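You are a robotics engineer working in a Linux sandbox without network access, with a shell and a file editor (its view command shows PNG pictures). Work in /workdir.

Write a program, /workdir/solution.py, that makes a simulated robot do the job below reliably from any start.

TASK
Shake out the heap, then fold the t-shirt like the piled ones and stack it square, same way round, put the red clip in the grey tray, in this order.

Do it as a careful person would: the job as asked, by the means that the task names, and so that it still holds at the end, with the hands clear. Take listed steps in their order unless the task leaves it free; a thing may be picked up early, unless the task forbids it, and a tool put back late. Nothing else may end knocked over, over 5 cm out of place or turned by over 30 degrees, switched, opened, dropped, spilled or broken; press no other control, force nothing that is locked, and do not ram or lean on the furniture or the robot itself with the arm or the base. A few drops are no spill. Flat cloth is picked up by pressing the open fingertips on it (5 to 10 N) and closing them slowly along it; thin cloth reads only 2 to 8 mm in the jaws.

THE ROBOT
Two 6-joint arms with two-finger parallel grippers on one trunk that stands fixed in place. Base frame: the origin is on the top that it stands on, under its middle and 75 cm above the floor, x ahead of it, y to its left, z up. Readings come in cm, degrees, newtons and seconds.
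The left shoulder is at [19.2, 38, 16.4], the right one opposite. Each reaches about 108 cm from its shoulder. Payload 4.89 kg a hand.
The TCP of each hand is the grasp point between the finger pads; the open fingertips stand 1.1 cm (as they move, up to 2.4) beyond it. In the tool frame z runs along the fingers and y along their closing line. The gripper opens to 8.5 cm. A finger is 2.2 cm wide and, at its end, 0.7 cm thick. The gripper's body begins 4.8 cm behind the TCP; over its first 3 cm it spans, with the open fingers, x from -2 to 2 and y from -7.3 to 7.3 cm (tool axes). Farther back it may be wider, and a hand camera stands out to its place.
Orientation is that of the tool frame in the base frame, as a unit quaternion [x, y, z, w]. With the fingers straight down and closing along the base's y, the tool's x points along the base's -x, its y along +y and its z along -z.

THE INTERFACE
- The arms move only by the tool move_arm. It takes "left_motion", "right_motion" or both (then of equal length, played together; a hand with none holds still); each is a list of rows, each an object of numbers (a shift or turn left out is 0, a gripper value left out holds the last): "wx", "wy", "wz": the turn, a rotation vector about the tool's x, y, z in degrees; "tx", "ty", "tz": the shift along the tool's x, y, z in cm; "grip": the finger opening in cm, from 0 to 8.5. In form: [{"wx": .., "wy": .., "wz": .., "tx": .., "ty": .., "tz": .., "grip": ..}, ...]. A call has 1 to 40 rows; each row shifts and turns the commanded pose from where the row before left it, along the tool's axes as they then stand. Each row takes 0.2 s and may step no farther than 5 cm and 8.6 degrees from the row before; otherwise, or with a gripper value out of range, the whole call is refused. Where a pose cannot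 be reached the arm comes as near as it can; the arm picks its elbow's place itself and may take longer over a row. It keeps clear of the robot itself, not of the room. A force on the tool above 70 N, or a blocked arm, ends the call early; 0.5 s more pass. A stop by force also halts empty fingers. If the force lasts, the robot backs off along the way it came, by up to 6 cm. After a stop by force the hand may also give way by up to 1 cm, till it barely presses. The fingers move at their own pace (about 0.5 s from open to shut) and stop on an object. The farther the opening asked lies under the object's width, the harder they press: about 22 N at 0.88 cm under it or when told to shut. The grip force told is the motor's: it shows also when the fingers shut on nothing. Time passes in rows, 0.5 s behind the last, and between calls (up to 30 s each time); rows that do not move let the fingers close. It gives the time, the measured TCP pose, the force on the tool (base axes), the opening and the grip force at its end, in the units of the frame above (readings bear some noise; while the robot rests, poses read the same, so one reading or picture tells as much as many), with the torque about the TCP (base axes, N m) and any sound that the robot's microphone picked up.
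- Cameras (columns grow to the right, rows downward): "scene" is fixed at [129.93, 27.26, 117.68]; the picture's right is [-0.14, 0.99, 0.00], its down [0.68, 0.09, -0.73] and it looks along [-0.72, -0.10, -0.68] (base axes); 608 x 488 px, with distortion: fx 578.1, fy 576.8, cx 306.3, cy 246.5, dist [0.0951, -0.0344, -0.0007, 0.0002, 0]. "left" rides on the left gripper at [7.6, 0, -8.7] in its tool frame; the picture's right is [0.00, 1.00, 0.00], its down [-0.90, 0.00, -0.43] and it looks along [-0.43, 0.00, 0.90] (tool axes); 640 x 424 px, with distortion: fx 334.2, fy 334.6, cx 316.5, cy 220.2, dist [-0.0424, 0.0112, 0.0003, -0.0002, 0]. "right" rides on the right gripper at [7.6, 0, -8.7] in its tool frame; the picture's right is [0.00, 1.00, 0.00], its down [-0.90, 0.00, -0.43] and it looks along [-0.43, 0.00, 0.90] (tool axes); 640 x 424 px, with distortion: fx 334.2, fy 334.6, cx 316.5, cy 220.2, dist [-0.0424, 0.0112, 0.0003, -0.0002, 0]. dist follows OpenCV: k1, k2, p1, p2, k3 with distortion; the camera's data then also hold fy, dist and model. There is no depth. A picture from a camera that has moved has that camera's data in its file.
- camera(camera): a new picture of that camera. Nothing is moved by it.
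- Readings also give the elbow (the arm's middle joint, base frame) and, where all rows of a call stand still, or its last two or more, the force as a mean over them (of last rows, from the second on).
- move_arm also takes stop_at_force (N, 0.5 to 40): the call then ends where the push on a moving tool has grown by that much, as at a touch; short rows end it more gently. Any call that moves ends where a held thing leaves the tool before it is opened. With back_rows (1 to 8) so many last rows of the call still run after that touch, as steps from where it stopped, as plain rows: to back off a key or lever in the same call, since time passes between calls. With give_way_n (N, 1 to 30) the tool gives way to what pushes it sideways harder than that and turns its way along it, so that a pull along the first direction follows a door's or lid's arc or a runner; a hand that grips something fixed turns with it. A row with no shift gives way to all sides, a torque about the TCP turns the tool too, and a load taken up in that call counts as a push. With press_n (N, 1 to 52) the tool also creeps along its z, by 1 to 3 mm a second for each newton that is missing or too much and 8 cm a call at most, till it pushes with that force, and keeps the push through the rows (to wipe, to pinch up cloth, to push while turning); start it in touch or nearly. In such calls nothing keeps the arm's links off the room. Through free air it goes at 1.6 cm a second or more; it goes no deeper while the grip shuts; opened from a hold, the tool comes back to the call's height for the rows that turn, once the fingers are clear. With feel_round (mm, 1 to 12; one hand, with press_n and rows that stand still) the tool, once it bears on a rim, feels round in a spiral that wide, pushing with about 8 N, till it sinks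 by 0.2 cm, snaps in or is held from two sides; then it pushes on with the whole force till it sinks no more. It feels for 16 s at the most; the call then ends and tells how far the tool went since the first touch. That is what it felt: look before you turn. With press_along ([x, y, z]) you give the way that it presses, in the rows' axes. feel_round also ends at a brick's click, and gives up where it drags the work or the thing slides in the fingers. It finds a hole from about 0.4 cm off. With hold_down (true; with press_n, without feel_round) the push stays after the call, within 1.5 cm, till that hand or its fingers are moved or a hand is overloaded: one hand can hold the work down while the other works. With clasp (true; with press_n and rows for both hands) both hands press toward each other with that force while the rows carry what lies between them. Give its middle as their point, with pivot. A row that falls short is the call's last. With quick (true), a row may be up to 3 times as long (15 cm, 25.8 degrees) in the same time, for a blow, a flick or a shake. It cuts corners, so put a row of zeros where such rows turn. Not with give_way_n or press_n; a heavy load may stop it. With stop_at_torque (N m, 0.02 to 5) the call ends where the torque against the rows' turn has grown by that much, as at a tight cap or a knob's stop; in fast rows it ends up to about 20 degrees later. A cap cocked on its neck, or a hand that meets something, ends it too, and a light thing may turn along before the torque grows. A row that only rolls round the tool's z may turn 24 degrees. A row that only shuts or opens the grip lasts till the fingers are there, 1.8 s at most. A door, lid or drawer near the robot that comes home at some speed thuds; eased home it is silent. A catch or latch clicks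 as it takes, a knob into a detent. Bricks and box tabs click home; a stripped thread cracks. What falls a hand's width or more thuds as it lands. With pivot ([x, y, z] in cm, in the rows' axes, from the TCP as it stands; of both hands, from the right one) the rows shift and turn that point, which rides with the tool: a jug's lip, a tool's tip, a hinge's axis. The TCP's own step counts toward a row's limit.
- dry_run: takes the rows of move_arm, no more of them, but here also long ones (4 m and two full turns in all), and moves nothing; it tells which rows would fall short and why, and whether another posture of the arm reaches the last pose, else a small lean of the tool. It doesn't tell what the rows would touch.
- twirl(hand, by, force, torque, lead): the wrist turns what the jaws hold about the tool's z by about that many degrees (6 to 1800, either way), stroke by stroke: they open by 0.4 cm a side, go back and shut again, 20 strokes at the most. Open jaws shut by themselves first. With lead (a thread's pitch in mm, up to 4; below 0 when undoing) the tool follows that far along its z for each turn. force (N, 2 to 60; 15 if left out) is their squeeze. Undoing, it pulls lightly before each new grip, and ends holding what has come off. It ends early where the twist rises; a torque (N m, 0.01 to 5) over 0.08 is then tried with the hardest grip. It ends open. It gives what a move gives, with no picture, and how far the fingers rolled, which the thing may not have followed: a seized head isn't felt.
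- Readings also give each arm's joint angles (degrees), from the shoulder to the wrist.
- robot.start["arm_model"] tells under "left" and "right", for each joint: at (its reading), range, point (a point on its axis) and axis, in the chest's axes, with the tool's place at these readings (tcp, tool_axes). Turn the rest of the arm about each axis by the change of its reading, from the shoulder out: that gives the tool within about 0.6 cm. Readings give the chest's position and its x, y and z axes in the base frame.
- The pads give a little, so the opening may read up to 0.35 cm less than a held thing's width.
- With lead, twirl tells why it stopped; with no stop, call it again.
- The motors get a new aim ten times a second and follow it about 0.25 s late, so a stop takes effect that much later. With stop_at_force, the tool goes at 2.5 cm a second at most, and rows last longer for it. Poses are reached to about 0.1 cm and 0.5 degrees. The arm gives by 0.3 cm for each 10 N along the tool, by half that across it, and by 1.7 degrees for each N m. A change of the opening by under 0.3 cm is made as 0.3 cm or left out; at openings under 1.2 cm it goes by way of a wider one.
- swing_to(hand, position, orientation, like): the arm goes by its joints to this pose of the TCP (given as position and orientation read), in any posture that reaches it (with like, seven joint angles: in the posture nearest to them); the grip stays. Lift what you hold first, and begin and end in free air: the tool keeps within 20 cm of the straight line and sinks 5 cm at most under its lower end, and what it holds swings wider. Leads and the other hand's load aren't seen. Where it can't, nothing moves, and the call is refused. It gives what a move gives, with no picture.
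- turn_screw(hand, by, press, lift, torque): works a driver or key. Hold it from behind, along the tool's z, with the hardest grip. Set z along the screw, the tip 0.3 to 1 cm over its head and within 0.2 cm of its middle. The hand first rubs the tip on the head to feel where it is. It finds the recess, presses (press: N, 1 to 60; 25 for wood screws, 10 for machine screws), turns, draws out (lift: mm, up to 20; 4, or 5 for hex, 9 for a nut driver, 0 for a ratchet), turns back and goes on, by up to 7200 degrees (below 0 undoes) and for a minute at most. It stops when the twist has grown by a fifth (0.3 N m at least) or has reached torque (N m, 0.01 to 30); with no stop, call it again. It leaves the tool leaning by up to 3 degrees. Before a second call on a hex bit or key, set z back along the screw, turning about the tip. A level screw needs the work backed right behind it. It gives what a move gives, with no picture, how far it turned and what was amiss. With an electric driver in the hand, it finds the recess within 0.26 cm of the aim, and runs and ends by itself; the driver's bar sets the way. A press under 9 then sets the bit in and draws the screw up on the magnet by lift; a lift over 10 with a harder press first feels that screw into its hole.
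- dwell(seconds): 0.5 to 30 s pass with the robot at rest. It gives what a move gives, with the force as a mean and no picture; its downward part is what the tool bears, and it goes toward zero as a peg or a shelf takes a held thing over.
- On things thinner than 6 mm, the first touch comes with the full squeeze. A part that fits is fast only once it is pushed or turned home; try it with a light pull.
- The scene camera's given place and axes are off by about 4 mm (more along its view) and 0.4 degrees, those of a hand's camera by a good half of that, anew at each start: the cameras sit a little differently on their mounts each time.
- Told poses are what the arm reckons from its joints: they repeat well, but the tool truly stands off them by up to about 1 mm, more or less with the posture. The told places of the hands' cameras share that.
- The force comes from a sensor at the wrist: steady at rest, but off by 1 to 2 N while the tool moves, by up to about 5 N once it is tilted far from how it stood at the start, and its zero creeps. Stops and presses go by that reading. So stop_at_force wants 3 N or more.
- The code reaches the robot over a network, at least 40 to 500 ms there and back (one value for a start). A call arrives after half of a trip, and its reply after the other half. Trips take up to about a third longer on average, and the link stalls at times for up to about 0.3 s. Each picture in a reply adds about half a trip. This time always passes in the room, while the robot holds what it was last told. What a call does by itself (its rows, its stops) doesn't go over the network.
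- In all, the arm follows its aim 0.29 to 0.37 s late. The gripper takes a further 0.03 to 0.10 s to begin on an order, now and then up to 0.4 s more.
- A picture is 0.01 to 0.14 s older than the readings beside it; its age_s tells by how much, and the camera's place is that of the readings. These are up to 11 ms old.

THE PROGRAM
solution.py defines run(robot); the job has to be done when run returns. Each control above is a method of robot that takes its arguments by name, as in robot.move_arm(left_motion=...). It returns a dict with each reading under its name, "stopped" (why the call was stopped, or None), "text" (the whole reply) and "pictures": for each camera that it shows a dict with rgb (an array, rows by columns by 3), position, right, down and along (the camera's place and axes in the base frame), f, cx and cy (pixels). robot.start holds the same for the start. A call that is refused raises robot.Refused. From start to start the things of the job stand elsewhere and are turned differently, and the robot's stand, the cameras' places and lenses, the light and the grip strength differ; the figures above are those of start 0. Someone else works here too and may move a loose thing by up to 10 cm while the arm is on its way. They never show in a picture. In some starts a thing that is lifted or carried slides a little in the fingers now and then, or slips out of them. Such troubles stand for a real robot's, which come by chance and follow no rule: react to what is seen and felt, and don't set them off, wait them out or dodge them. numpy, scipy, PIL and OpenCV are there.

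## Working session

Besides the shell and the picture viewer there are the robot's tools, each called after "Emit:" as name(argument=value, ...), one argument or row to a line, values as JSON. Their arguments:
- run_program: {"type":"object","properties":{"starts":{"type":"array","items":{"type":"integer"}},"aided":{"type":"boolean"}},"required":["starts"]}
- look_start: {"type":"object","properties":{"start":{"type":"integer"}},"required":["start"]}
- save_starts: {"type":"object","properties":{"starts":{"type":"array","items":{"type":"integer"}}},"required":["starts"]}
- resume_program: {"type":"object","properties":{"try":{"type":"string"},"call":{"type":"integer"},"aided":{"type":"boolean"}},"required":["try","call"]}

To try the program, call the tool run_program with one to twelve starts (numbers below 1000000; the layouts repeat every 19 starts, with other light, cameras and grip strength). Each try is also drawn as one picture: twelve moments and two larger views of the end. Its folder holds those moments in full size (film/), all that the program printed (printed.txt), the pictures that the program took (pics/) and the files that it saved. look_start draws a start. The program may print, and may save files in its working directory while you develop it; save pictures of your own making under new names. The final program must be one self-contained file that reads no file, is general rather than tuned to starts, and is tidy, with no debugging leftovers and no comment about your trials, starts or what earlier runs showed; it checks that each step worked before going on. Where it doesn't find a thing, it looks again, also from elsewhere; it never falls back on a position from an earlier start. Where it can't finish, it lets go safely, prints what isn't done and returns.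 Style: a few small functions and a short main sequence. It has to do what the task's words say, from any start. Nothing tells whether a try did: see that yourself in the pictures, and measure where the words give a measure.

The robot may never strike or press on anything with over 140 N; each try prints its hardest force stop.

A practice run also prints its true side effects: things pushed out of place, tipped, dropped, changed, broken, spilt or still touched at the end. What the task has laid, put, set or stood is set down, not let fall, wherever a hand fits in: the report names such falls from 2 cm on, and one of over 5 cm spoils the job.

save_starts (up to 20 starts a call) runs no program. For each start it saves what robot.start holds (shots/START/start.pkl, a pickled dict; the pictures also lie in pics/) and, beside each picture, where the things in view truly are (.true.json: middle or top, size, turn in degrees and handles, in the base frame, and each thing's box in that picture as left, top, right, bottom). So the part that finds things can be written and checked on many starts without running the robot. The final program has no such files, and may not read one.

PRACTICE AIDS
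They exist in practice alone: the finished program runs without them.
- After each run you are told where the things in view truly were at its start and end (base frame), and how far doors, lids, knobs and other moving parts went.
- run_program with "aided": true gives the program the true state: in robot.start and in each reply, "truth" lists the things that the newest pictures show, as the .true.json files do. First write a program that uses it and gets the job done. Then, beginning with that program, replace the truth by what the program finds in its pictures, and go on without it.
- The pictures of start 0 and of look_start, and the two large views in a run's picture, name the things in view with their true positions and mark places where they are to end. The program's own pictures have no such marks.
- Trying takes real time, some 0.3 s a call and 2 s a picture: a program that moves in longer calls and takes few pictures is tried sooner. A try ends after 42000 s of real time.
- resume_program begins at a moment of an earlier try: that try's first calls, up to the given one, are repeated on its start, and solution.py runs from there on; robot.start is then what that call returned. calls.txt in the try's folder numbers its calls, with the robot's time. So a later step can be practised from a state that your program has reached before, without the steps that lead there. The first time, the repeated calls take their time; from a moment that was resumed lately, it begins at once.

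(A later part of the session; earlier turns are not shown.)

```bash
cd /workdir; ls; ls dev runs; cat dev/core.py
```

```text
dev
pics
runs
shots
solution.py
start0
view
dev:
coll.py
core.py
debug.py
fold.py
grip.py
kin.py
layouts.py
lib.py
lib_old.py
mk.sh
mont.py
orth.py
see.sh
t1.py
t2.py

runs:
002_start0
003_start0
004_start0
005_start0
006_start0
006_start1
006_start4
007_start0
007_start1
007_start12
007_start4
007_start5
007_start7
008_start5
009_start5
010_start5
011_start5
012_start5
013_start5
014_start5
015_start5
016_start5
017_start5
018_start5
019_start5
020_start5
021_start5
022_start5
023_start5
024_start5
import cv2
import numpy as np
from scipy.spatial.transform import Rotation as Rot

HANDS = ('left', 'right')
SIDE = {'left': 1, 'right': -1}
OTHER = {'left': 'right', 'right': 'left'}
BASE = {'left': np.array([6.0, 42.0]), 'right': np.array([6.0, -42.0])}
DOWN = Rot.from_quat([0, 1, 0, 0])
TIP = 2.47                      # shut fingertips beyond the TCP
EYE = np.array([7.6, 0, -8.7])  # hand camera in the tool frame
EYE_TILT = 25.5


class Trouble(Exception):
    """A step did not work."""


def unit(deg):
    return np.array([np.cos(np.radians(deg)), np.sin(np.radians(deg))])


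def heading(v):
    return float(np.degrees(np.arctan2(v[1], v[0])))


def norm(v):
    return float(np.linalg.norm(v))


# ---------------------------------------------------------------- arms

def pose(xy, z, yaw, lean=(0, 0), grip=np.nan):
    """Fingertip place, yaw, the way the fingers point off the vertical (degrees), opening."""
    return np.array([xy[0], xy[1], z, yaw, lean[0], lean[1], grip], float)


def rotation(q):
    return Rot.from_rotvec([q[5], -q[4], 0], degrees=True) * Rot.from_euler('z', q[3], degrees=True) * DOWN


def tool(q):
    R = rotation(q)
    return q[:3] - R.apply([0, 0, TIP]), R


def touching(xy, z, yaw, lean, grip):
    """The pose in which the lowest corner of the fingertips is at height z."""
    q = pose(xy, 0, yaw, lean, grip)
    short = TIP - np.interp(grip, [2, 3, 4, 5, 7, 8.5], [2.47, 2.42, 2.3, 2.14, 1.68, 1.13])
    corners = [(i * 1.1, j * (grip / 2 + 0.7), -short) for i in (-1, 1) for j in (-1, 1)]
    q[2] = z - rotation(q).apply(corners)[:, 2].min()
    return q


def overhead(xy, z, yaw=0):
    """The pose in which the hand camera looks straight down from (xy, z)."""
    q = pose(xy, z, yaw, -EYE_TILT * unit(yaw), 8.5)
    q[:3] += rotation(q).apply([0, 0, TIP] - EYE)
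    return q


def elbow_room(hand, q):
    """Below zero where the elbow would come near the wall behind, or the wrist near the shoulder."""
    p, R = tool(q)
    mirror = np.array([1, -SIDE[hand], 1])
    z = R.apply([0, 0, 1]) * mirror
    d = p * mirror - 24.2 * z - (6, -42, 16.4)
    r = np.hypot(d[0], d[1])
    if r < 14:
        return -1
    u = np.r_[unit(heading(d) - np.degrees(np.arcsin(13.3 / r))), 0]
    n = np.array([-u[1], u[0], 0])
    a = np.cross(z, n)
    w = d - 10 * a / norm(a)
    span = np.hypot(w @ u, w[2])
    if span < 17:
        return -1
    rise = np.arctan2(w[2], w @ u) + np.arccos(min(1, (42.5 ** 2 + span ** 2 - 39.2 ** 2) / (85 * span)))
    return 27.5 + 42.5 * np.cos(rise) * u[0] + min(-4 * n[0], 18 * n[0]) - 6.2 * abs(u[0])


def leaned(hand, q, deg):
    """The pose with the fingers pointing that much more toward the arm's base."""
    return q + np.r_[0, 0, 0, 0, deg * unit(heading(BASE[hand] - q[:2])), 0]


def lean_needed(hand, q):
    return next((deg for deg in range(0, 50, 2) if elbow_room(hand, leaned(hand, q, deg)) >= 0), 50)


def keep_clear(hand, path):
    """Leans the tool, smoothly, wherever the elbow needs room."""
    i = np.arange(len(path))
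    need = (np.array([lean_needed(hand, q) for q in path]) - 5 * abs(i[:, None] - i)).max(1)
    return [leaned(hand, q, deg) for q, deg in zip(path, need)]


def subdivide(paths, step, turn):
    """Splits the legs of the hands' paths, all at the same moments, into short rows."""
    out = {h: path[:1] for h, path in paths.items()}
    for k in range(1, len(next(iter(paths.values())))):
        legs = [(tool(path[k - 1]), tool(path[k]), path[k] - path[k - 1]) for path in paths.values()]
        n = max(max(norm(b[0] - a[0]) / step, (abs(d[3]) + norm(d[4:6])) / turn) for a, b, d in legs)
        n = max(1, int(np.ceil(n)))
        for h, path in paths.items():
            out[h] += [np.r_[path[k - 1][:6] + (path[k] - path[k - 1])[:6] * (i + 1) / n, path[k][6]] for i in range(n)]
    return out


def row(a, b, grip):
    shift = a[1].inv().apply(b[0] - a[0])
    turn = (a[1].inv() * b[1]).as_rotvec(degrees=True)
    out = dict(zip(('tx', 'ty', 'tz', 'wx', 'wy', 'wz'), map(float, np.r_[shift, turn])))
    return out if np.isnan(grip) else dict(out, grip=float(grip))


class Arms:
    def __init__(self, robot):
        self.robot, self.last = robot, robot.start
        self.aim = {h: self.measured(h) for h in HANDS}

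    def measured(self, hand):
        R = Rot.from_quat(self.last[hand + '_orientation'])
        z = R.apply([0, 0, 1])
        lean = np.degrees(np.arccos(np.clip(-z[2], -1, 1))) * unit(heading(z))
        x = (Rot.from_rotvec([-lean[1], lean[0], 0], degrees=True) * R).apply([-1, 0, 0])
        joints = self.last[hand + '_joint angles']
        near = SIDE[hand] * (joints[6] - joints[0])
        p = self.last[hand + '_position'] + TIP * z
        return pose(p, p[2], near + (heading(x) - near + 180) % 360 - 180, lean)

    def at(self, hand, by=(0, 0, 0), grip=np.nan):
        return np.r_[self.aim[hand][:3] + by, self.aim[hand][3:6], grip]

    def width(self, hand):
        return self.last[hand + '_width']

    def force(self, hand):
        return np.array(self.last[hand + '_wrist_force'], float)

    def go(self, step=4.6, turn=8.0, options=None, **ways):
        """Moves through the waypoints; both hands reach their k-th waypoints together."""
        ways = {h: [self.aim[h]] + (list(w) if np.ndim(w) == 2 else [w]) for h, w in ways.items()}
        count = max(map(len, ways.values()))
        paths = subdivide({h: w + w[-1:] * (count - len(w)) for h, w in ways.items()}, step, turn)
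        paths = {h: path[:1] + keep_clear(h, path[1:]) for h, path in paths.items()}
        self.play(subdivide(paths, step + 0.3, turn + 0.4), **(options or {}))

    def play(self, paths, **options):
        rows = {h: [row(tool(a), tool(b), b[6]) for a, b in zip(path, path[1:])] for h, path in paths.items()}
        count = len(next(iter(rows.values())))
        for first in range(0, count, 40):
            self.last = self.robot.move_arm(**{h + '_motion': r[first:first + 40] for h, r in rows.items()}, **options)
            self.aim.update({h: path[min(first + 40, count)] for h, path in paths.items()})
            off = max(norm(self.measured(h)[:3] - self.aim[h][:3]) for h in paths)
            if self.last['stopped'] or 'out of reach' in self.last['text'] or off > 1.5:
                self.aim = {h: self.measured(h) for h in HANDS}
                if not (self.last['stopped'] and 'stop_at_force' in options):
                    raise Trouble(self.last['stopped'] or 'an arm fell short')
                return

    def look(self, camera):
        return Picture(self.robot.camera(camera=camera)['pictures'][camera])


# ---------------------------------------------------------------- pictures

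class Picture:
    def __init__(self, p):
        self.rgb, self.eye = p['rgb'], np.array(p['position'], float)
        self.axes = np.array([p['right'], p['down'], p['along']], float)
        self.K = np.array([[p['f'], 0, p['cx']], [0, p.get('fy', p['f']), p['cy']], [0, 0, 1]])
        self.dist = np.array(p.get('dist', np.zeros(5)), float)

    def project(self, points):
        c = (np.asarray(points, float) - self.eye) @ self.axes.T
        x, y = np.moveaxis(c[..., :2] / np.maximum(c[..., 2:], 1e-3), -1, 0)
        r2 = np.minimum(x * x + y * y, 2.0)
        k1, k2, p1, p2, k3 = self.dist
        g = 1 + r2 * (k1 + r2 * (k2 + r2 * k3))
        u = x * g + 2 * p1 * x * y + p2 * (r2 + 2 * x * x)
        v = y * g + p1 * (r2 + 2 * y * y) + 2 * p2 * x * y
        return np.stack([u, v], -1) * self.K.diagonal()[:2] + self.K[:2, 2]

    def rays(self, pixels):
        n = cv2.undistortPoints(np.asarray(pixels, float).reshape(-1, 1, 2), self.K, self.dist).reshape(-1, 2)
        d = np.c_[n, np.ones(len(n))] @ self.axes
        return d / np.linalg.norm(d, axis=1, keepdims=True)

    def on_plane(self, pixels, z):
        d = self.rays(pixels)
        return (self.eye + d * (z - self.eye[2]) / d[:, 2:])[:, :2]

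    def sample(self, xy, z):
        """The colours at a grid of places at height z."""
        uv = self.project(np.dstack([xy, np.full(xy.shape[:2], z)])).astype(np.float32)
        return cv2.remap(self.rgb, uv[..., 0], uv[..., 1], cv2.INTER_CUBIC)


def teal(rgb):
    r, g, b = np.moveaxis(cv2.GaussianBlur(rgb.astype(np.float32), (0, 0), 0.8), -1, 0)
    return (g - r > 0.2 * (g + r) + 2) & (b < 1.22 * g + 2) & (b > 0.6 * g)
```

```bash
cd /workdir; cat dev/grip.py dev/fold.py dev/debug.py dev/mk.sh dev/see.sh; echo ------; cat dev/lib_old.py
```

```text
def pinch(arms, opening=4.0, z=0.1, **at):
    """at: hand=(place of the inner finger, direction of the outer one, yaw, lean)."""
    def finger_pose(inner, out, yaw, lean, grip, height):
        return touching(np.array(inner) + np.array(out) * grip / 2, height, yaw, lean, grip)
    arms.go(**{h: [finger_pose(*a, opening, z + up) for up in (6, 2, 0.7, 0)] for h, a in at.items()})
    arms.go(**{h: [finger_pose(*a, opening * f, z) for f in (0.75, 0.5, 0.25, 0, 0)] for h, a in at.items()})


def release(arms, *hands, opening=3.0):
    arms.go(**{h: [arms.at(h, (0, 0, up), opening * f) for up, f in ((0.3, 0.5), (0.6, 1), (1.2, 1), (8, 1))] for h in hands})


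CELL = 0.2


class Outline:
    """The teal shape that a picture shows, in a frame with s along the angle and t to the left of it."""

    def __init__(self, picture, origin, angle, z=0.4, seed=(12, 0)):
        self.origin, self.angle = np.array(origin, float), angle
        s, t = np.meshgrid(np.arange(-10, 55, CELL), np.arange(-32, 32, CELL), indexing='ij')
        mask = teal(picture.sample(self.place(s[..., None], t[..., None]), z)).astype(np.uint8)
        labels = cv2.connectedComponents(cv2.morphologyEx(mask, cv2.MORPH_OPEN, np.ones((3, 3))))[1]
        near = labels[np.hypot(s - seed[0], t - seed[1]) < 5]
        if not near.any():
            raise Trouble('the shirt is not where it was laid')
        mine = labels == np.bincount(near[near > 0]).argmax()
        self.s, self.t = s[mine], t[mine]

    def place(self, s, t):
        return self.origin + s * unit(self.angle) + t * unit(self.angle + 90)

    def side(self, s, sign):
        """How far the cloth reaches to one side at s."""
        return (sign * self.t[abs(self.s - s) < 0.5]).max(initial=-32)

    def end(self, t, sign):
        """Where the cloth ends at t, forward or backward."""
        return sign * (sign * self.s[abs(self.t - t) < 0.5]).max(initial=-55)


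def squared(picture, origin, angle, stretch=(3, 20), z=0.4):
    """The outline in the frame of its own middle line and near end."""
    for _ in range(2):
        o = Outline(picture, origin, angle, z)
        start = np.median([o.end(t, -1) for t in (-6, -3, 0, 3, 6)])
        s = start + np.linspace(*stretch, 12)
        slope, shift = np.polyfit(s, [(o.side(v, 1) - o.side(v, -1)) / 2 for v in s], 1)
        origin, angle = o.place(start, shift + slope * start), angle + np.degrees(np.arctan(slope))
    return Outline(picture, origin, angle, z)


def back_lean(hand, xy, yaw, least=0):
    """The least lean about the closing line that leaves the elbow room at table height."""
    leans = (-deg * unit(yaw) * np.sign(unit(yaw)[0]) for deg in range(least, 46, 2))
    return next((v for v in leans if elbow_room(hand, touching(xy, 0, yaw, v, 4)) >= 0), np.array([-45.0, 0]))


def fold_side(arms, shirt, sign, half):
    """Turns one side over along the line half from the middle: one hand at the hem, one at the sleeve."""
    near = 'left' if sign > 0 else 'right'
    far = OTHER[near]
    out = sign * unit(shirt.angle + 90)
    reach = sign * shirt.t
    cuff = shirt.s[reach > reach.max() - 3.5].mean()
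    holds = {near: (3.5, shirt.side(3.5, sign) - 2, 0.8), far: (cuff, shirt.side(cuff, sign) - 2.3, 1.4)}
    yaws = {near: shirt.angle - 172 * sign, far: shirt.angle}
    spots = {h: shirt.place(s, sign * t) for h, (s, t, _) in holds.items()}
    leans = {h: back_lean(h, spots[h] + 2 * out, yaws[h], 16 if (h, sign) == ('right', 1) else 0) for h in HANDS}
    say('fold', sign, holds, leans)
    arms.go(**{near: [pose((30, spots[near][1]), 14, (yaws[near] + arms.aim[near][3]) / 2), pose(spots[near], 8, yaws[near], leans[near])],
               far: [pose((44, 9 - 14 * sign), 16, yaws[far], leans[far])] * 2})
    arms.go(**{far: pose(spots[far], 10, yaws[far], leans[far])})
    pinch(arms, **{h: (spots[h], out, yaws[h], leans[h]) for h in HANDS})
    ways = {h: [touching(spots[h] - out * (t - half + 0.3) * (1 - np.cos(a)), 0.76 * (t - half) * np.sin(a) + z * a / np.pi, yaws[h], leans[h], 0)
                for a in np.linspace(0, np.pi, 9)[1:]] for h, (_, t, z) in holds.items()}
    arms.go(**ways)
    release(arms, *HANDS)
    arms.go(**{far: pose((44, 9 - 20 * sign), 18, yaws[far])})
    arms.go(**{near: pose((30, 9 + 20 * sign), 18, -70 * sign)})


import time
def say(*a):
    with open('log.txt', 'a') as f: print(*a, file=f)

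class Logged:
    def __init__(s, r): s.r, s.start, s.n = r, r.start, 0
    def __getattr__(s, name):
        def call(**kw):
            t = time.time(); L = getattr(s.r, name)(**kw); s.n += 1
            if name == 'dry_run': return L
            if name == 'camera':
                say(f"[{s.n}] look {kw['camera']}", *[{k: th[k] for k in ('own_corners', 'neck', 'lies_open', 'top_z')} for th in L.get('truth', []) if th.get('name') == 'teal t-shirt'])
                return L
            hs = [h for h in HANDS if h + '_motion' in kw]
            bad = [l for l in L['text'].split('\n') if 'out of reach' in l]
            say(f"[{s.n}] {kw.get('camera', name[:4])} t={L['time']:.0f} ({time.time()-t:.0f}s)", *[f"{h[0].upper()} {np.round(L[h+'_position'],1)} F{np.round(L[h+'_wrist_force'],0)} w{L[h+'_width']:.2f}" for h in hs], (L['stopped'] or '')[:150], *bad)
            return L
        return call

def dry(a, **qs):
    m = {}
    for h, q in qs.items():
        path = subdivide({h: [a.aim[h]] + (list(q) if np.ndim(q) == 2 else [q])}, 15, 40)[h]
        m[h + '_motion'] = [row(tool(p), tool(r), r[6]) for p, r in zip(path, path[1:])]
    n = max(map(len, m.values())); m = {k: v + [{'tx': 0.0}] * (n - len(v)) for k, v in m.items()}
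    t = a.robot.dry_run(**m)['text']
    return 'ok' if 'every row is in reach' in t else f'n={n} ' + t[t.find('row'):][:90].replace('\n', ' ')
#!/bin/bash
# usage: dev/mk.sh [parts...] < body  -> solution.py = core + parts + debug + body
cd /workdir/dev; cat core.py "$@" debug.py - > /workdir/solution.py
#!/bin/bash
# see.sh RUN n : log + last n right-camera orthos + last scene picture
cd /workdir; R=runs/$1; cut -c1-${W:-170} $R/log.txt | tail -${T:-40}; rm -f view/a.png view/b.png
python3 dev/orth.py ${2:-1} ${BOX:-2 56 -20 36} ${RES:-0.1} ${Z:-0.3} $(ls $R/pics/*${CAM:-left}.png | tail -${2:-1})
------
import time, pickle
import numpy as np, cv2
from scipy.spatial.transform import Rotation as Rot, Slerp

DOWN = Rot.from_quat([0, 1, 0, 0])
HANDS = ('left', 'right')

def say(*a):
    with open('log.txt', 'a') as f: print(*a, file=f)

def tip(w): return float(np.interp(w, [0, 2, 3, 4, 5, 7, 8.5], [2.47, 2.48, 2.42, 2.3, 2.14, 1.68, 1.13]))

def lean(R, toward, deg):
    """lean the tool so that the fingers point toward the horizontal direction"""
    d = np.array([toward[0], toward[1], 0.0]); d /= np.linalg.norm(d)
    return Rot.from_rotvec(np.cross([0, 0, -1], d) * np.radians(deg)) * R

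def down(yaw=0.0, pitch=0.0, roll=0.0):
    """fingers down; yaw about base z; pitch about tool y (+: fingertips toward tool +x); roll about tool x"""
    return Rot.from_euler('z', yaw, degrees=True) * DOWN * Rot.from_euler('y', pitch, degrees=True) * Rot.from_euler('x', roll, degrees=True)

def elbow_room(hand, p, R):
    """How far (cm) the elbow stays from the wall behind, or the wrist from the shoulder, whichever is less."""
    flip = np.array([1, -1 if hand == 'left' else 1, 1])
    z = R.apply([0, 0, 1]) * flip
    d = p * flip - 24.2 * z - (6, -42, 16.4)
    r = np.hypot(d[0], d[1])
    if r < 14: return r - 30
    q = np.arctan2(d[1], d[0]) - np.arcsin(13.3 / r)
    u = np.array([np.cos(q), np.sin(q), 0]); n = np.array([-u[1], u[0], 0])
    a = np.cross(z, n); w = d - 10 * a / np.linalg.norm(a)
    f, h = w @ u, w[2]; D = np.hypot(f, h)
    if D < 12: return D - 17
    rise = np.arctan2(h, f) + np.arccos(min(1, (42.5**2 + D * D - 39.2**2) / (85 * D)))
    back = 6 + 42.5 * np.cos(rise) * u[0] + min(-4 * n[0], 18 * n[0]) - 6.2 * abs(u[0])
    return min(back + 21.5, D - 17)

def back_lean(R, deg): return Rot.from_euler('y', deg, degrees=True) * R

def keep_clear(hand, path):
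    need = []; lam = 0
    for p, R, _ in path:
        lam = max(0, lam - 6)
        while lam < 60 and elbow_room(hand, p, back_lean(R, lam)) < 0: lam += 2
        need.append(lam)
    i = np.arange(len(path))
    need = (np.array(need)[None] - 4 * abs(i[:, None] - i[None])).max(1)
    return [(p, back_lean(R, l), g) for (p, R, g), l in zip(path, need)]

def subdivide(start, paths, step=4.9, turn=8.4):
    out = {h: [] for h in paths}; cur = dict(start)
    for k in range(len(next(iter(paths.values())))):
        w = {h: (cur[h][1].inv() * paths[h][k][1]).as_rotvec() for h in paths}
        n = int(np.ceil(max(1e-6, *(max(np.linalg.norm(paths[h][k][0] - cur[h][0]) / step, np.degrees(np.linalg.norm(w[h])) / turn) for h in paths))))
        for h in paths:
            p, R, g = paths[h][k]
            out[h] += [(cur[h][0] + (p - cur[h][0]) * i / n, cur[h][1] * Rot.from_rotvec(w[h] * i / n), g) for i in range(1, n + 1)]
            cur[h] = (p, R)
    return out

class Cam:
    def __init__(s, p):
        s.rgb = p.get('rgb'); s.pos = np.array(p['position'], float)
        s.R = np.array([p['right'], p['down'], p['along']], float)
        s.K = np.array([[p['f'], 0, p['cx']], [0, p.get('fy', p['f']), p['cy']], [0, 0, 1]])
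        s.dist = np.array(p.get('dist', np.zeros(5)), float)
    def project(s, P):
        c = (np.asarray(P, float) - s.pos) @ s.R.T
        z = np.maximum(c[..., 2], 1e-3)
        x, y = c[..., 0] / z, c[..., 1] / z
        r2 = np.minimum(x * x + y * y, 2.0)
        k1, k2, p1, p2, k3 = s.dist
        g = 1 + r2 * (k1 + r2 * (k2 + r2 * k3))
        u = x * g + 2 * p1 * x * y + p2 * (r2 + 2 * x * x)
        v = y * g + p1 * (r2 + 2 * y * y) + 2 * p2 * x * y
        return np.stack([s.K[0, 0] * u + s.K[0, 2], s.K[1, 1] * v + s.K[1, 2]], -1)
    def rays(s, uv):
        uv = np.asarray(uv, float)
        n = cv2.undistortPoints(uv.reshape(-1, 1, 2), s.K, s.dist).reshape(-1, 2)
        d = np.c_[n, np.ones(len(n))] @ s.R
        return (d / np.linalg.norm(d, axis=1, keepdims=True)).reshape(uv.shape[:-1] + (3,))
    def on_plane(s, uv, z=0.0):
        d = s.rays(uv)
        return s.pos + d * ((z - s.pos[2]) / d[..., 2:3])
    def ortho(s, x0, x1, y0, y1, z=0.0, res=0.15):
        X, Y = np.meshgrid(np.arange(x0, x1, res), np.arange(y0, y1, res), indexing='ij')
        uv = s.project(np.stack([X, Y, X * 0 + z], -1)).astype(np.float32)
        return cv2.remap(s.rgb, uv[..., 0], uv[..., 1], cv2.INTER_CUBIC)

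class Bot:
    def __init__(s, robot):
        s.r = robot; s.last = robot.start; s.n = 0; s.t0 = time.time()
    def pos(s, h): return np.array(s.last[h + '_position'], float)
    def rot(s, h): return Rot.from_quat(s.last[h + '_orientation'])
    def force(s, h): return np.array(s.last[h + '_wrist_force'], float)
    def width(s, h): return s.last[h + '_width']
    def rows(s, h, poses):
        p, R = s.pos(h), s.rot(h); out = []
        for q, Q, g in poses:
            t = R.inv().apply(np.array(q, float) - p); w = (R.inv() * Q).as_rotvec(degrees=True)
            row = dict(zip(('tx', 'ty', 'tz', 'wx', 'wy', 'wz'), map(float, np.r_[t, w])))
            if g is not None: row['grip'] = float(g)
            out.append(row); p, R = np.array(q, float), Q
        return out
    def play(s, paths, **kw):
        n = max(len(v) for v in paths.values())
        paths = {h: v + [v[-1]] * (n - len(v)) for h, v in paths.items()}
        rows = {h: s.rows(h, v) for h, v in paths.items()}
        for i in range(0, n, 40):
            t = time.time()
            s.last = s.r.move_arm(**{h + '_motion': v[i:i + 40] for h, v in rows.items()}, **kw)
            s.log('move', t)
            if s.last['stopped']: break
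        return s.last
    def log(s, what, t):
        s.n += 1; L = s.last
        say(f"[{s.n}] {what} t={L['time']:.1f} real={time.time()-t:.1f}", *[f"{h[0].upper()} {np.round(s.pos(h),1)} F{np.round(s.force(h),1)} w{s.width(h):.2f}" for h in HANDS], (L['stopped'] or '')[:150])
    def go(s, step=4.8, turn=8.0, opts={}, **ways):
        """ways: hand=[(pos, rot, grip), ...]; both hands reach their k-th waypoints together"""
        ways = {h: (w if isinstance(w, list) else [w]) for h, w in ways.items()}
        cur = {h: (s.pos(h), s.rot(h)) for h in ways}; paths = {h: [] for h in ways}
        for k in range(max(len(w) for w in ways.values())):
            tg = {}
            for h, w in ways.items():
                e = tuple(w[min(k, len(w) - 1)]) + (None, None)
                tg[h] = (cur[h][0] if e[0] is None else np.array(e[0], float), cur[h][1] if e[1] is None else e[1], e[2])
            n = max(1, int(np.ceil(max(max(np.linalg.norm(tg[h][0] - cur[h][0]) / step, np.degrees((cur[h][1].inv() * tg[h][1]).magnitude()) / turn) for h in ways))))
            for h in ways:
                w = (cur[h][1].inv() * tg[h][1]).as_rotvec()
                for i in range(1, n + 1):
                    paths[h].append((cur[h][0] + (tg[h][0] - cur[h][0]) * i / n, cur[h][1] * Rot.from_rotvec(w * i / n), tg[h][2]))
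                cur[h] = tg[h][:2]
        paths = subdivide({h: (s.pos(h), s.rot(h)) for h in ways}, {h: keep_clear(h, v) for h, v in paths.items()})
        s.play(paths, **opts)
        if s.last['stopped'] and not opts: raise RuntimeError(s.last['stopped'])
        for h in ways:
            if np.linalg.norm(s.pos(h) - cur[h][0]) > 1.5 and not opts: raise RuntimeError(f'short {h} {cur[h][0]} ' + s.last['text'][-400:])
    def look(s, c):
        t = time.time(); r = s.r.camera(camera=c)
        if 'left_position' in r: s.last = r
        s.log('cam ' + c, t)
        if 'truth' in r:
            for th in r['truth'] if isinstance(r['truth'], list) else r['truth'].get('things', []):
                if th.get('name') == 'teal t-shirt': say('   ', {k: th[k] for k in ('own_corners', 'neck', 'lies_open', 'top_z', 'centre')})
        return Cam(r['pictures'][c])

CAM_T = np.array([7.6, 0, -8.7]); CAM_TILT = 25.5
def cam_pose(eye, target, up=(0, 0, 1)):
    """TCP pose that puts the hand camera at eye, looking at target; picture's up along 'up'"""
    eye = np.array(eye, float); a = np.array(target, float) - eye; a /= np.linalg.norm(a)
    r = np.cross(a, up); r /= np.linalg.norm(r); d = np.cross(a, r)
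    Rc = Rot.from_matrix(np.c_[-d, r, a])
    R = Rc * Rot.from_euler('y', CAM_TILT, degrees=True)
    return eye - R.apply(CAM_T), R

def teal(rgb):
    f = cv2.GaussianBlur(rgb.astype(np.float32), (0, 0), 0.8); r, g, b = f[..., 0], f[..., 1], f[..., 2]
    return ((g - r) > 0.2 * (g + r) + 2) & (b < 1.22 * g + 2) & (b > 0.6 * g)

RES = 0.2; X0, X1, Y0, Y1 = -10, 60, -55, 85
def top_mask(cam, z=0.3):
    return teal(cam.ortho(X0, X1, Y0, Y1, z, RES))
def cells(mask):
    return np.argwhere(mask) * RES + (X0, Y0)
def blob_near(mask, p):
    n, lab, st, _ = cv2.connectedComponentsWithStats(mask.astype(np.uint8))
    c = [(np.linalg.norm(cells(lab == i) - p[:2], axis=1).min(), i) for i in range(1, n) if st[i, 4] * RES**2 > 20]
    return lab == min(c)[1]
def above(x, y, z, yaw=0):
    R = down(yaw, CAM_TILT); return np.array([x, y, z]) - R.apply(CAM_T), R
def truth(r, name='teal t-shirt'):
    return [t for t in r['truth'] if t['name'] == name and 'centre' in t]

def depth(R, w):
    """how far the lowest corner of the fingertips lies under the TCP"""
    c = np.array([(i * 1.1, j * (w / 2 + 0.7), tip(w)) for i in (-1, 1) for j in (-1, 1)])
    return -R.apply(c)[:, 2].min()

def tcp(p, R, w=0, z=0.0):
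    """TCP place that puts the middle of the fingertips over p, their lowest corner at height z"""
    return np.r_[np.array(p[:2]) - R.apply([0, 0, tip(w)])[:2], z + depth(R, w)]

def pinch(b, w=4.0, dz=0.1, n=4, **at):
    """at: hand=(inner, out, R): the inner finger stays at inner, the other sweeps in from the direction out"""
    def pose(p, o, R, v, z): return tcp(np.array(p[:2]) + np.array(o) * v / 2, R, v, z), R, v
    b.go(**{h: [pose(*a, w, z) for z in (6, 2, 0.8, dz)] for h, a in at.items()})
    b.play({h: [pose(*a, v, dz) for v in list(np.linspace(w, 0, n + 1)[1:]) + [0]] for h, a in at.items()})

def unit(deg): return np.array([np.cos(np.radians(deg)), np.sin(np.radians(deg))])

SIDE = {'left': 1, 'right': -1}; OTHER = {'left': 'right', 'right': 'left'}
def inward(h, deg, swing=0):
    """tool leaning so that the fingers point to the middle; closing along x, camera outside/below"""
    a = -SIDE[h] * (90 + swing); r = np.radians(a)
    return lean(down(a), (np.cos(r), np.sin(r)), deg)

def hanging_pixels(cam, top):
    """rays of the cloth that hangs under the point top"""
    m = teal(cam.rgb); m = cv2.morphologyEx(m.astype(np.uint8), cv2.MORPH_OPEN, np.ones((3, 3)))
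    n, lab, st, _ = cv2.connectedComponentsWithStats(m)
    best = None
    for i in range(1, n):
        if st[i, 4] < 300: continue
        c = max(cv2.findContours((lab == i).astype(np.uint8), cv2.RETR_EXTERNAL, cv2.CHAIN_APPROX_NONE)[0], key=len)[:, 0]
        d = cam.rays(c)
        if best is None or d[:, 2].max() > best[:, 2].max(): best = d
    return best

def meet(p, d, q, e):
    t = np.linalg.lstsq(np.c_[d, -e], q - p, rcond=None)[0]
    a, b = p + t[0] * d, q + t[1] * e
    return (a + b) / 2, np.linalg.norm(a - b)

def lowest(cams, top):
    ax = cams[1].pos - cams[0].pos; ax /= np.linalg.norm(ax)
    fw = np.cross(ax, [0, 0, 1]); fw /= np.linalg.norm(fw); fw *= np.sign(fw @ (top - cams[0].pos))
    up = np.cross(ax, fw); up *= np.sign(up[2])
    out = []
    for c in cams:
        d = hanging_pixels(c, top); el = np.degrees(np.arctan2(d @ up, d @ fw))
        k = el.argmin(); near = (el < el[k] + 0.5) & (d @ d[k] > np.cos(np.radians(4)))
        out.append(d[near].mean(0))
    return meet(cams[0].pos, out[0], cams[1].pos, out[1])

def spy(h, axis, z, swing, dist=20):
    R = inward(h, 64.5, swing); f = R.apply([0, 0, 1]); f[2] = 0; f /= np.linalg.norm(f)
    return np.array([axis[0], axis[1], z + 3]) - dist * f, R

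def take_lowest(b, h):
    top = b.pos(OTHER[h]); z = b.pos(h)[2] - 3
    c1 = b.look(h)
    b.go(**{h: (*spy(h, top, z, 0), 6.5)})
    c2 = b.look(h)
    t, gap = lowest([c1, c2], top); say('lowest', t.round(1), 'gap', round(gap, 2), 'L', np.linalg.norm(top - t).round(1))
    R = inward(h, 64.5); g = t + (0, 0, 1.3)
    b.go(**{h: [(g + (0, SIDE[h] * 7, 0), R), (g, R)]})
    b.look(h)
    b.go(**{h: (g + (0, 0, 0.05), R, 0)}); b.go(**{h: (g, R, 0)})
    return np.linalg.norm(top - g)

def flip(b, inset=2.0, w=4.0, zend=0.9, slack=0.6, **at):
    """at: hand=(edge point, outward direction, distance to the fold line, R at the start, R at the end)"""
    pinch(b, w=w, **{h: (np.array(e) - inset * np.array(o), o, R) for h, (e, o, d, R, Q) in at.items()})
    ways = {}
    for h, (e, o, d, R, Q) in at.items():
        o = np.array(o, float); line = np.array(e) - d * o; r = d - inset; ways[h] = []
        for f in np.linspace(0, 1, 8)[1:]:
            a = np.pi * f; Rf = R * Rot.from_rotvec((R.inv() * Q).as_rotvec() * f)
            ways[h].append((tcp(line + o * (r * np.cos(a) + slack * f), Rf, 0, 0.75 * r * np.sin(a) + zend * f + 0.1), Rf, 0))
    b.go(**ways)
    b.go(**{h: [(b.pos(h) + (0, 0, 0.3), None, 1.5), (b.pos(h) + (0, 0, 0.6), None, 3), (b.pos(h) + (0, 0, 1.2), None, 3), (b.pos(h) + (0, 0, 8), None, 3)] for h in at})

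def release(b, *hands, w=3.0):
    b.go(**{h: [(b.pos(h) + (0, 0, z), None, g) for z, g in ((0.3, w / 2), (0.6, w), (1.2, w), (8, w))] for h in hands})

def flip2(b, h, e, o, R, way, inset=2.0, w=4.0, step=4.8):
    """way: (inward travel, travel along +x, height) from the pinch"""
    o = np.array(o, float); p = np.array(e) - inset * o
    pinch(b, w=w, **{h: (p, o, R)})
    b.go(**{h: [(tcp(p - i * o + (x, 0), R, 0, z), R, 0) for i, x, z in way]}, step=step)
    release(b, h)
```

```bash
cd /workdir; sed -n '/^def run/,$p' solution.py; echo -----; sed -n '/^def run/,$p' runs/023_start5/solution.py; echo ----; cat runs/023_start5/log.txt | cut -c1-220; echo; cat runs/023_start5/calls.txt | tail -30; echo -----; sed -n '/^def take_lowest/,$p' runs/007_start0/solution.py
```

```text
def run(robot):
    a = Arms(Logged(robot))
    for lean, w in (((0, 0), 4), ((0, 0), 0), ((-10, 0), 4), ((-20, 0), 4), ((-30, 0), 4), ((-40, 0), 4), ((0, 10), 4), ((0, 20), 4)):
        p = (40, 27 - 2)
        a.go(left=[touching((42, 56), 3, 0, lean, w), touching((42, 56), 0.8, 0, lean, w)])
        f0 = a.force('left'); out = []
        for z in (0.1, -0.1, -0.3, -0.5):
            a.go(left=touching((42, 56), z, 0, lean, w)); out.append((z, round(float(a.force('left')[2] - f0[2]), 1)))
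        say('RES', lean, w, out)
        a.go(left=touching((42, 56), 3, 0, lean, w))
-----
def run(robot):
    a = Arms(Logged(robot))
    a.go(**{h: a.at(h, (-1.2, 0, -2)) for h in HANDS})
    a.go(**{h: [a.at(h, (-0.3, 0, 0), 1.5), a.at(h, (-0.8, 0, 0), 3), a.at(h, (-1.2, 0, 1), 3), a.at(h, (0, 0, 7), 3), pose((25, 9 + 16 * SIDE[h]), 15, -90 * SIDE[h])] for h in HANDS})
    sh = squared(view(a), (10, 9), 0); say(sh.origin, sh.angle, sh.side(10, 1), sh.side(10, -1), sh.s.max(), sh.t.min(), sh.t.max())
    a.go(left=pose((42, 24), 25, 0))
    fold_side(a, sh, -1, 9.4)
    fold_side(a, sh, 1, 9.4)
    sh = squared(view(a), sh.origin, sh.angle, (3, 36), 0.8); say(sh.origin, sh.angle, [(s, round(sh.side(s, 1), 1), round(sh.side(s, -1), 1)) for s in range(2, 42, 6)], sh.s.max())
    a.look('scene')
----
[1] move t=73 (17s) L [12.  22.9  3.4] F[2. 1. 0.] w0.32 R [12.  -5.8  3.4] F[ 1. -0. -0.] w0.24 
[2] move t=75 (14s) L [25.5 24.4 17.5] F[ 1.  0. -1.] w3.00 R [25.  -7.  17.5] F[ 0. -0. -0.] w2.97 
[3] move t=80 (3s) L [41.   9.9 50.9] F[ 1.  0. -0.] w8.48 R [ 38.2 -22.   24.5] F[-0. -1. -1.] w2.97 
[4] look left
[10.2         8.50324284] 0.6481146575250406 15.799999999999827 15.800000000000058 42.79999999999981 -21.00000000000004 24.599999999999795
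[5] move t=82 (2s) L [41.9 23.8 27.6] F[1. 0. 0.] w8.48 
fold -1 {'right': (3.5, np.float64(14.000000000000057), 0.8), 'left': (np.float64(32.590579710144766), np.float64(17.500000000000043), 1.4)} {'left': array([0., 0.]), 'right': array([ 0., -0.])}
[6] move t=86 (3s) L [44.  22.9 18.6] F[-0.  1.  0.] w8.48 R [13.9 -5.5 10.5] F[ 1. -0. -1.] w2.97 
[7] move t=88 (2s) L [43.  -8.8 12.5] F[0. 0. 0.] w8.48 
[8] move t=90 (9s) L [ 43.1 -10.7   2.8] F[-1.  0.  7.] w4.05 R [14.  -7.4  2.5] F[ 1. -1.  1.] w4.08 
[9] move t=92 (26s) L [43.  -8.8  3. ] F[-0. -2.  8.] w0.41 R [13.9 -5.4  2.7] F[ 1. -1.  1.] w0.24 
[10] move t=94 (33s) L [42.8  8.1  4.1] F[ 0. -0.  0.] w0.35 R [13.8  4.4  3.4] F[ 1. -1.  0.] w0.24 
[11] move t=96 (12s) L [42.8  8.1 12. ] F[ 0.  0. -1.] w2.97 R [13.8  4.3 11.3] F[ 1. -0. -2.] w2.97 
[12] move t=98 (1s) L [43.9 28.9 20.6] F[ 0. -0. -0.] w2.97 
[13] move t=101 (3s) R [ 30.1 -11.   20.5] F[ 0.  0. -1.] w2.97 
fold 1 {'left': (3.5, np.float64(13.99999999999983), 0.8), 'right': (np.float64(31.307486631015898), np.float64(21.899999999999803), 1.4)} {'left': array([-27.68165284,  -4.21023702]), 'right': array([-15.99897637,  -0.1
[14] move t=108 (6s) L [14.8 22.3 10.2] F[2. 0. 0.] w2.97 R [44.7 -4.9 18.4] F[ 0. -1. -0.] w2.97 
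[15] move t=111 (3s) R [42.  30.8 12.6] F[ 0. -1. -1.] w2.97 
[16] move t=114 (14s) L [14.7 24.6  2.8] F[ 1. -0.  2.] w3.97 R [41.9 32.9  2.8] F[ 1. -0.  0.] w3.97 
[17] move t=115 (23s) L [14.7 22.6  2.9] F[1. 1. 1.] w0.00 R [42.  30.8  3. ] F[ 1. -0. -1.] w0.27 
[18] move t=118 (31s) L [14.9 12.8  3.6] F[1. 0. 1.] w0.00 R [42.3  5.3  4.2] F[ 1. -0.  0.] w0.27 
[19] move t=120 (17s) L [14.7 12.8 11.6] F[0. 0. 0.] w3.00 R [42.3  5.3 12.2] F[ 1.  0. -0.] w3.00 
[20] move t=122 (2s) R [ 44.2 -11.   20.6] F[ 0.  0. -1.] w3.00 
[21] move t=126 (4s) L [30.2 28.7 20.6] F[ 1.  1. -0.] w3.00 
[22] move t=130 (3s) L [40.9  9.8 51. ] F[ 1.  1. -0.] w8.48 R [ 38.2 -22.   24.6] F[ 0. -0. -2.] w3.00 
[23] look left
[9.99007095 9.3427215 ] -0.8540147489023517 [(2, np.float64(12.0), np.float64(10.4)), (8, np.float64(9.4), np.float64(10.0)), (14, np.float64(9.2), np.float64(9.6)), (20, np.float64(8.8), np.float64(9.4)), (26, np.float6
[24] look scene

36 62.8 s camera
37 63.9 s move_arm
38 66.5 s move_arm
39 66.6 s camera
40 71.5 s move_arm
41 71.6 s camera
42 72.7 s move_arm
43 75.3 s move_arm
44 79.5 s move_arm
45 79.6 s camera
46 81.7 s move_arm
47 85.7 s move_arm
48 88.2 s move_arm
49 89.8 s move_arm
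50 91.6 s move_arm
51 94.0 s move_arm
52 95.8 s move_arm
53 97.6 s move_arm
54 101.0 s move_arm
55 107.6 s move_arm
56 111.0 s move_arm
57 113.5 s move_arm
58 115.3 s move_arm
59 118.3 s move_arm
60 120.1 s move_arm
61 121.7 s move_arm
62 126.1 s move_arm
63 129.9 s move_arm
64 130.1 s camera
65 130.3 s camera
-----
def take_lowest(b, h):
    top = b.pos(OTHER[h]); z = b.pos(h)[2] - 3
    c1 = b.look(h)
    b.go(**{h: (*spy(h, top, z, 0), 6.5)})
    c2 = b.look(h)
    t, gap = lowest([c1, c2], top); say('lowest', t.round(1), 'gap', round(gap, 2), 'L', np.linalg.norm(top - t).round(1))
    R = inward(h, 64.5); g = t + (0, 0, 1.3)
    b.go(**{h: [(g + (0, SIDE[h] * 7, 0), R), (g, R)]})
    b.look(h)
    b.go(**{h: (g + (0, 0, 0.05), R, 0)}); b.go(**{h: (g, R, 0)})
    return np.linalg.norm(top - g)
def run(robot):
    b = Bot(robot)
    c = truth(robot.start)[0]['centre']; yh = 8; xh = 42 if c[1] < 40 else 37
    b.go(left=[((44, b.pos('left')[1] - 5, 31), down(-20)), ((c[0] + 5, c[1], 22), down(-70), 4), ((c[0], c[1], 15), down(-90)), ((c[0], c[1], 8), down(-90))], right=((44, -30, 35), down(45)))
    b.go(left=((c[0], c[1], 7.9), down(-90), 0))
    top = np.array([xh, yh, 64])
    b.go(left=[((c[0] + 2, c[1], 30), down(-90)), ((xh + 4, (c[1] + yh) / 2, 50), down(-90)), (top, inward('left', 35))], right=[((44, -30, 35), down(90)), ((50, -25, 38), inward('right', 45)), spy('right', top, 35, 30)])
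    b.go(right=spy('right', top, 35, 30))
    L = take_lowest(b, 'right')
    g = b.pos('right'); top = np.array([xh, yh, 72]); W = {'left': [], 'right': []}
    for f, a in ((0.25, 45), (0.6, 90), (1, 125)):
        p = g + (top - g) * f; a = np.radians(a)
        W['right'].append((p, inward('right', 64.5 - 14.5 * f))); W['left'].append((p + 0.8 * L * np.array([0, np.sin(a), np.cos(a)]), inward('left', 35)))
    b.go(**W)
    b.go(left=(b.pos('left') + (0, 0, 0.05), None, 7))
    b.go(left=[(b.pos('left') + (4, 8, 0),), spy('left', top, 25, 30)])
    b.go(left=spy('left', top, 25, 30))
    b.look('scene')
    L = take_lowest(b, 'left')
    g = b.pos('left'); mid0 = (g + top) / 2; mid1 = np.array([xh - 4, 6, 52]); W = {'left': [], 'right': []}
    for f, k in ((0.33, 0.85), (0.66, 0.85), (1, 0.9), (1, 1.0)):
        m = mid0 + (mid1 - mid0) * f; v = k * L / 2 * np.array([0, np.sin(f * np.pi / 2), -np.cos(f * np.pi / 2)])
        W['left'].append((m + v, inward('left', 64.5 - 30 * f))); W['right'].append((m - v, inward('right', 50 - 15.5 * f)))
    b.go(**W)
    b.look('scene'); b.look('left'); b.look('right')
```

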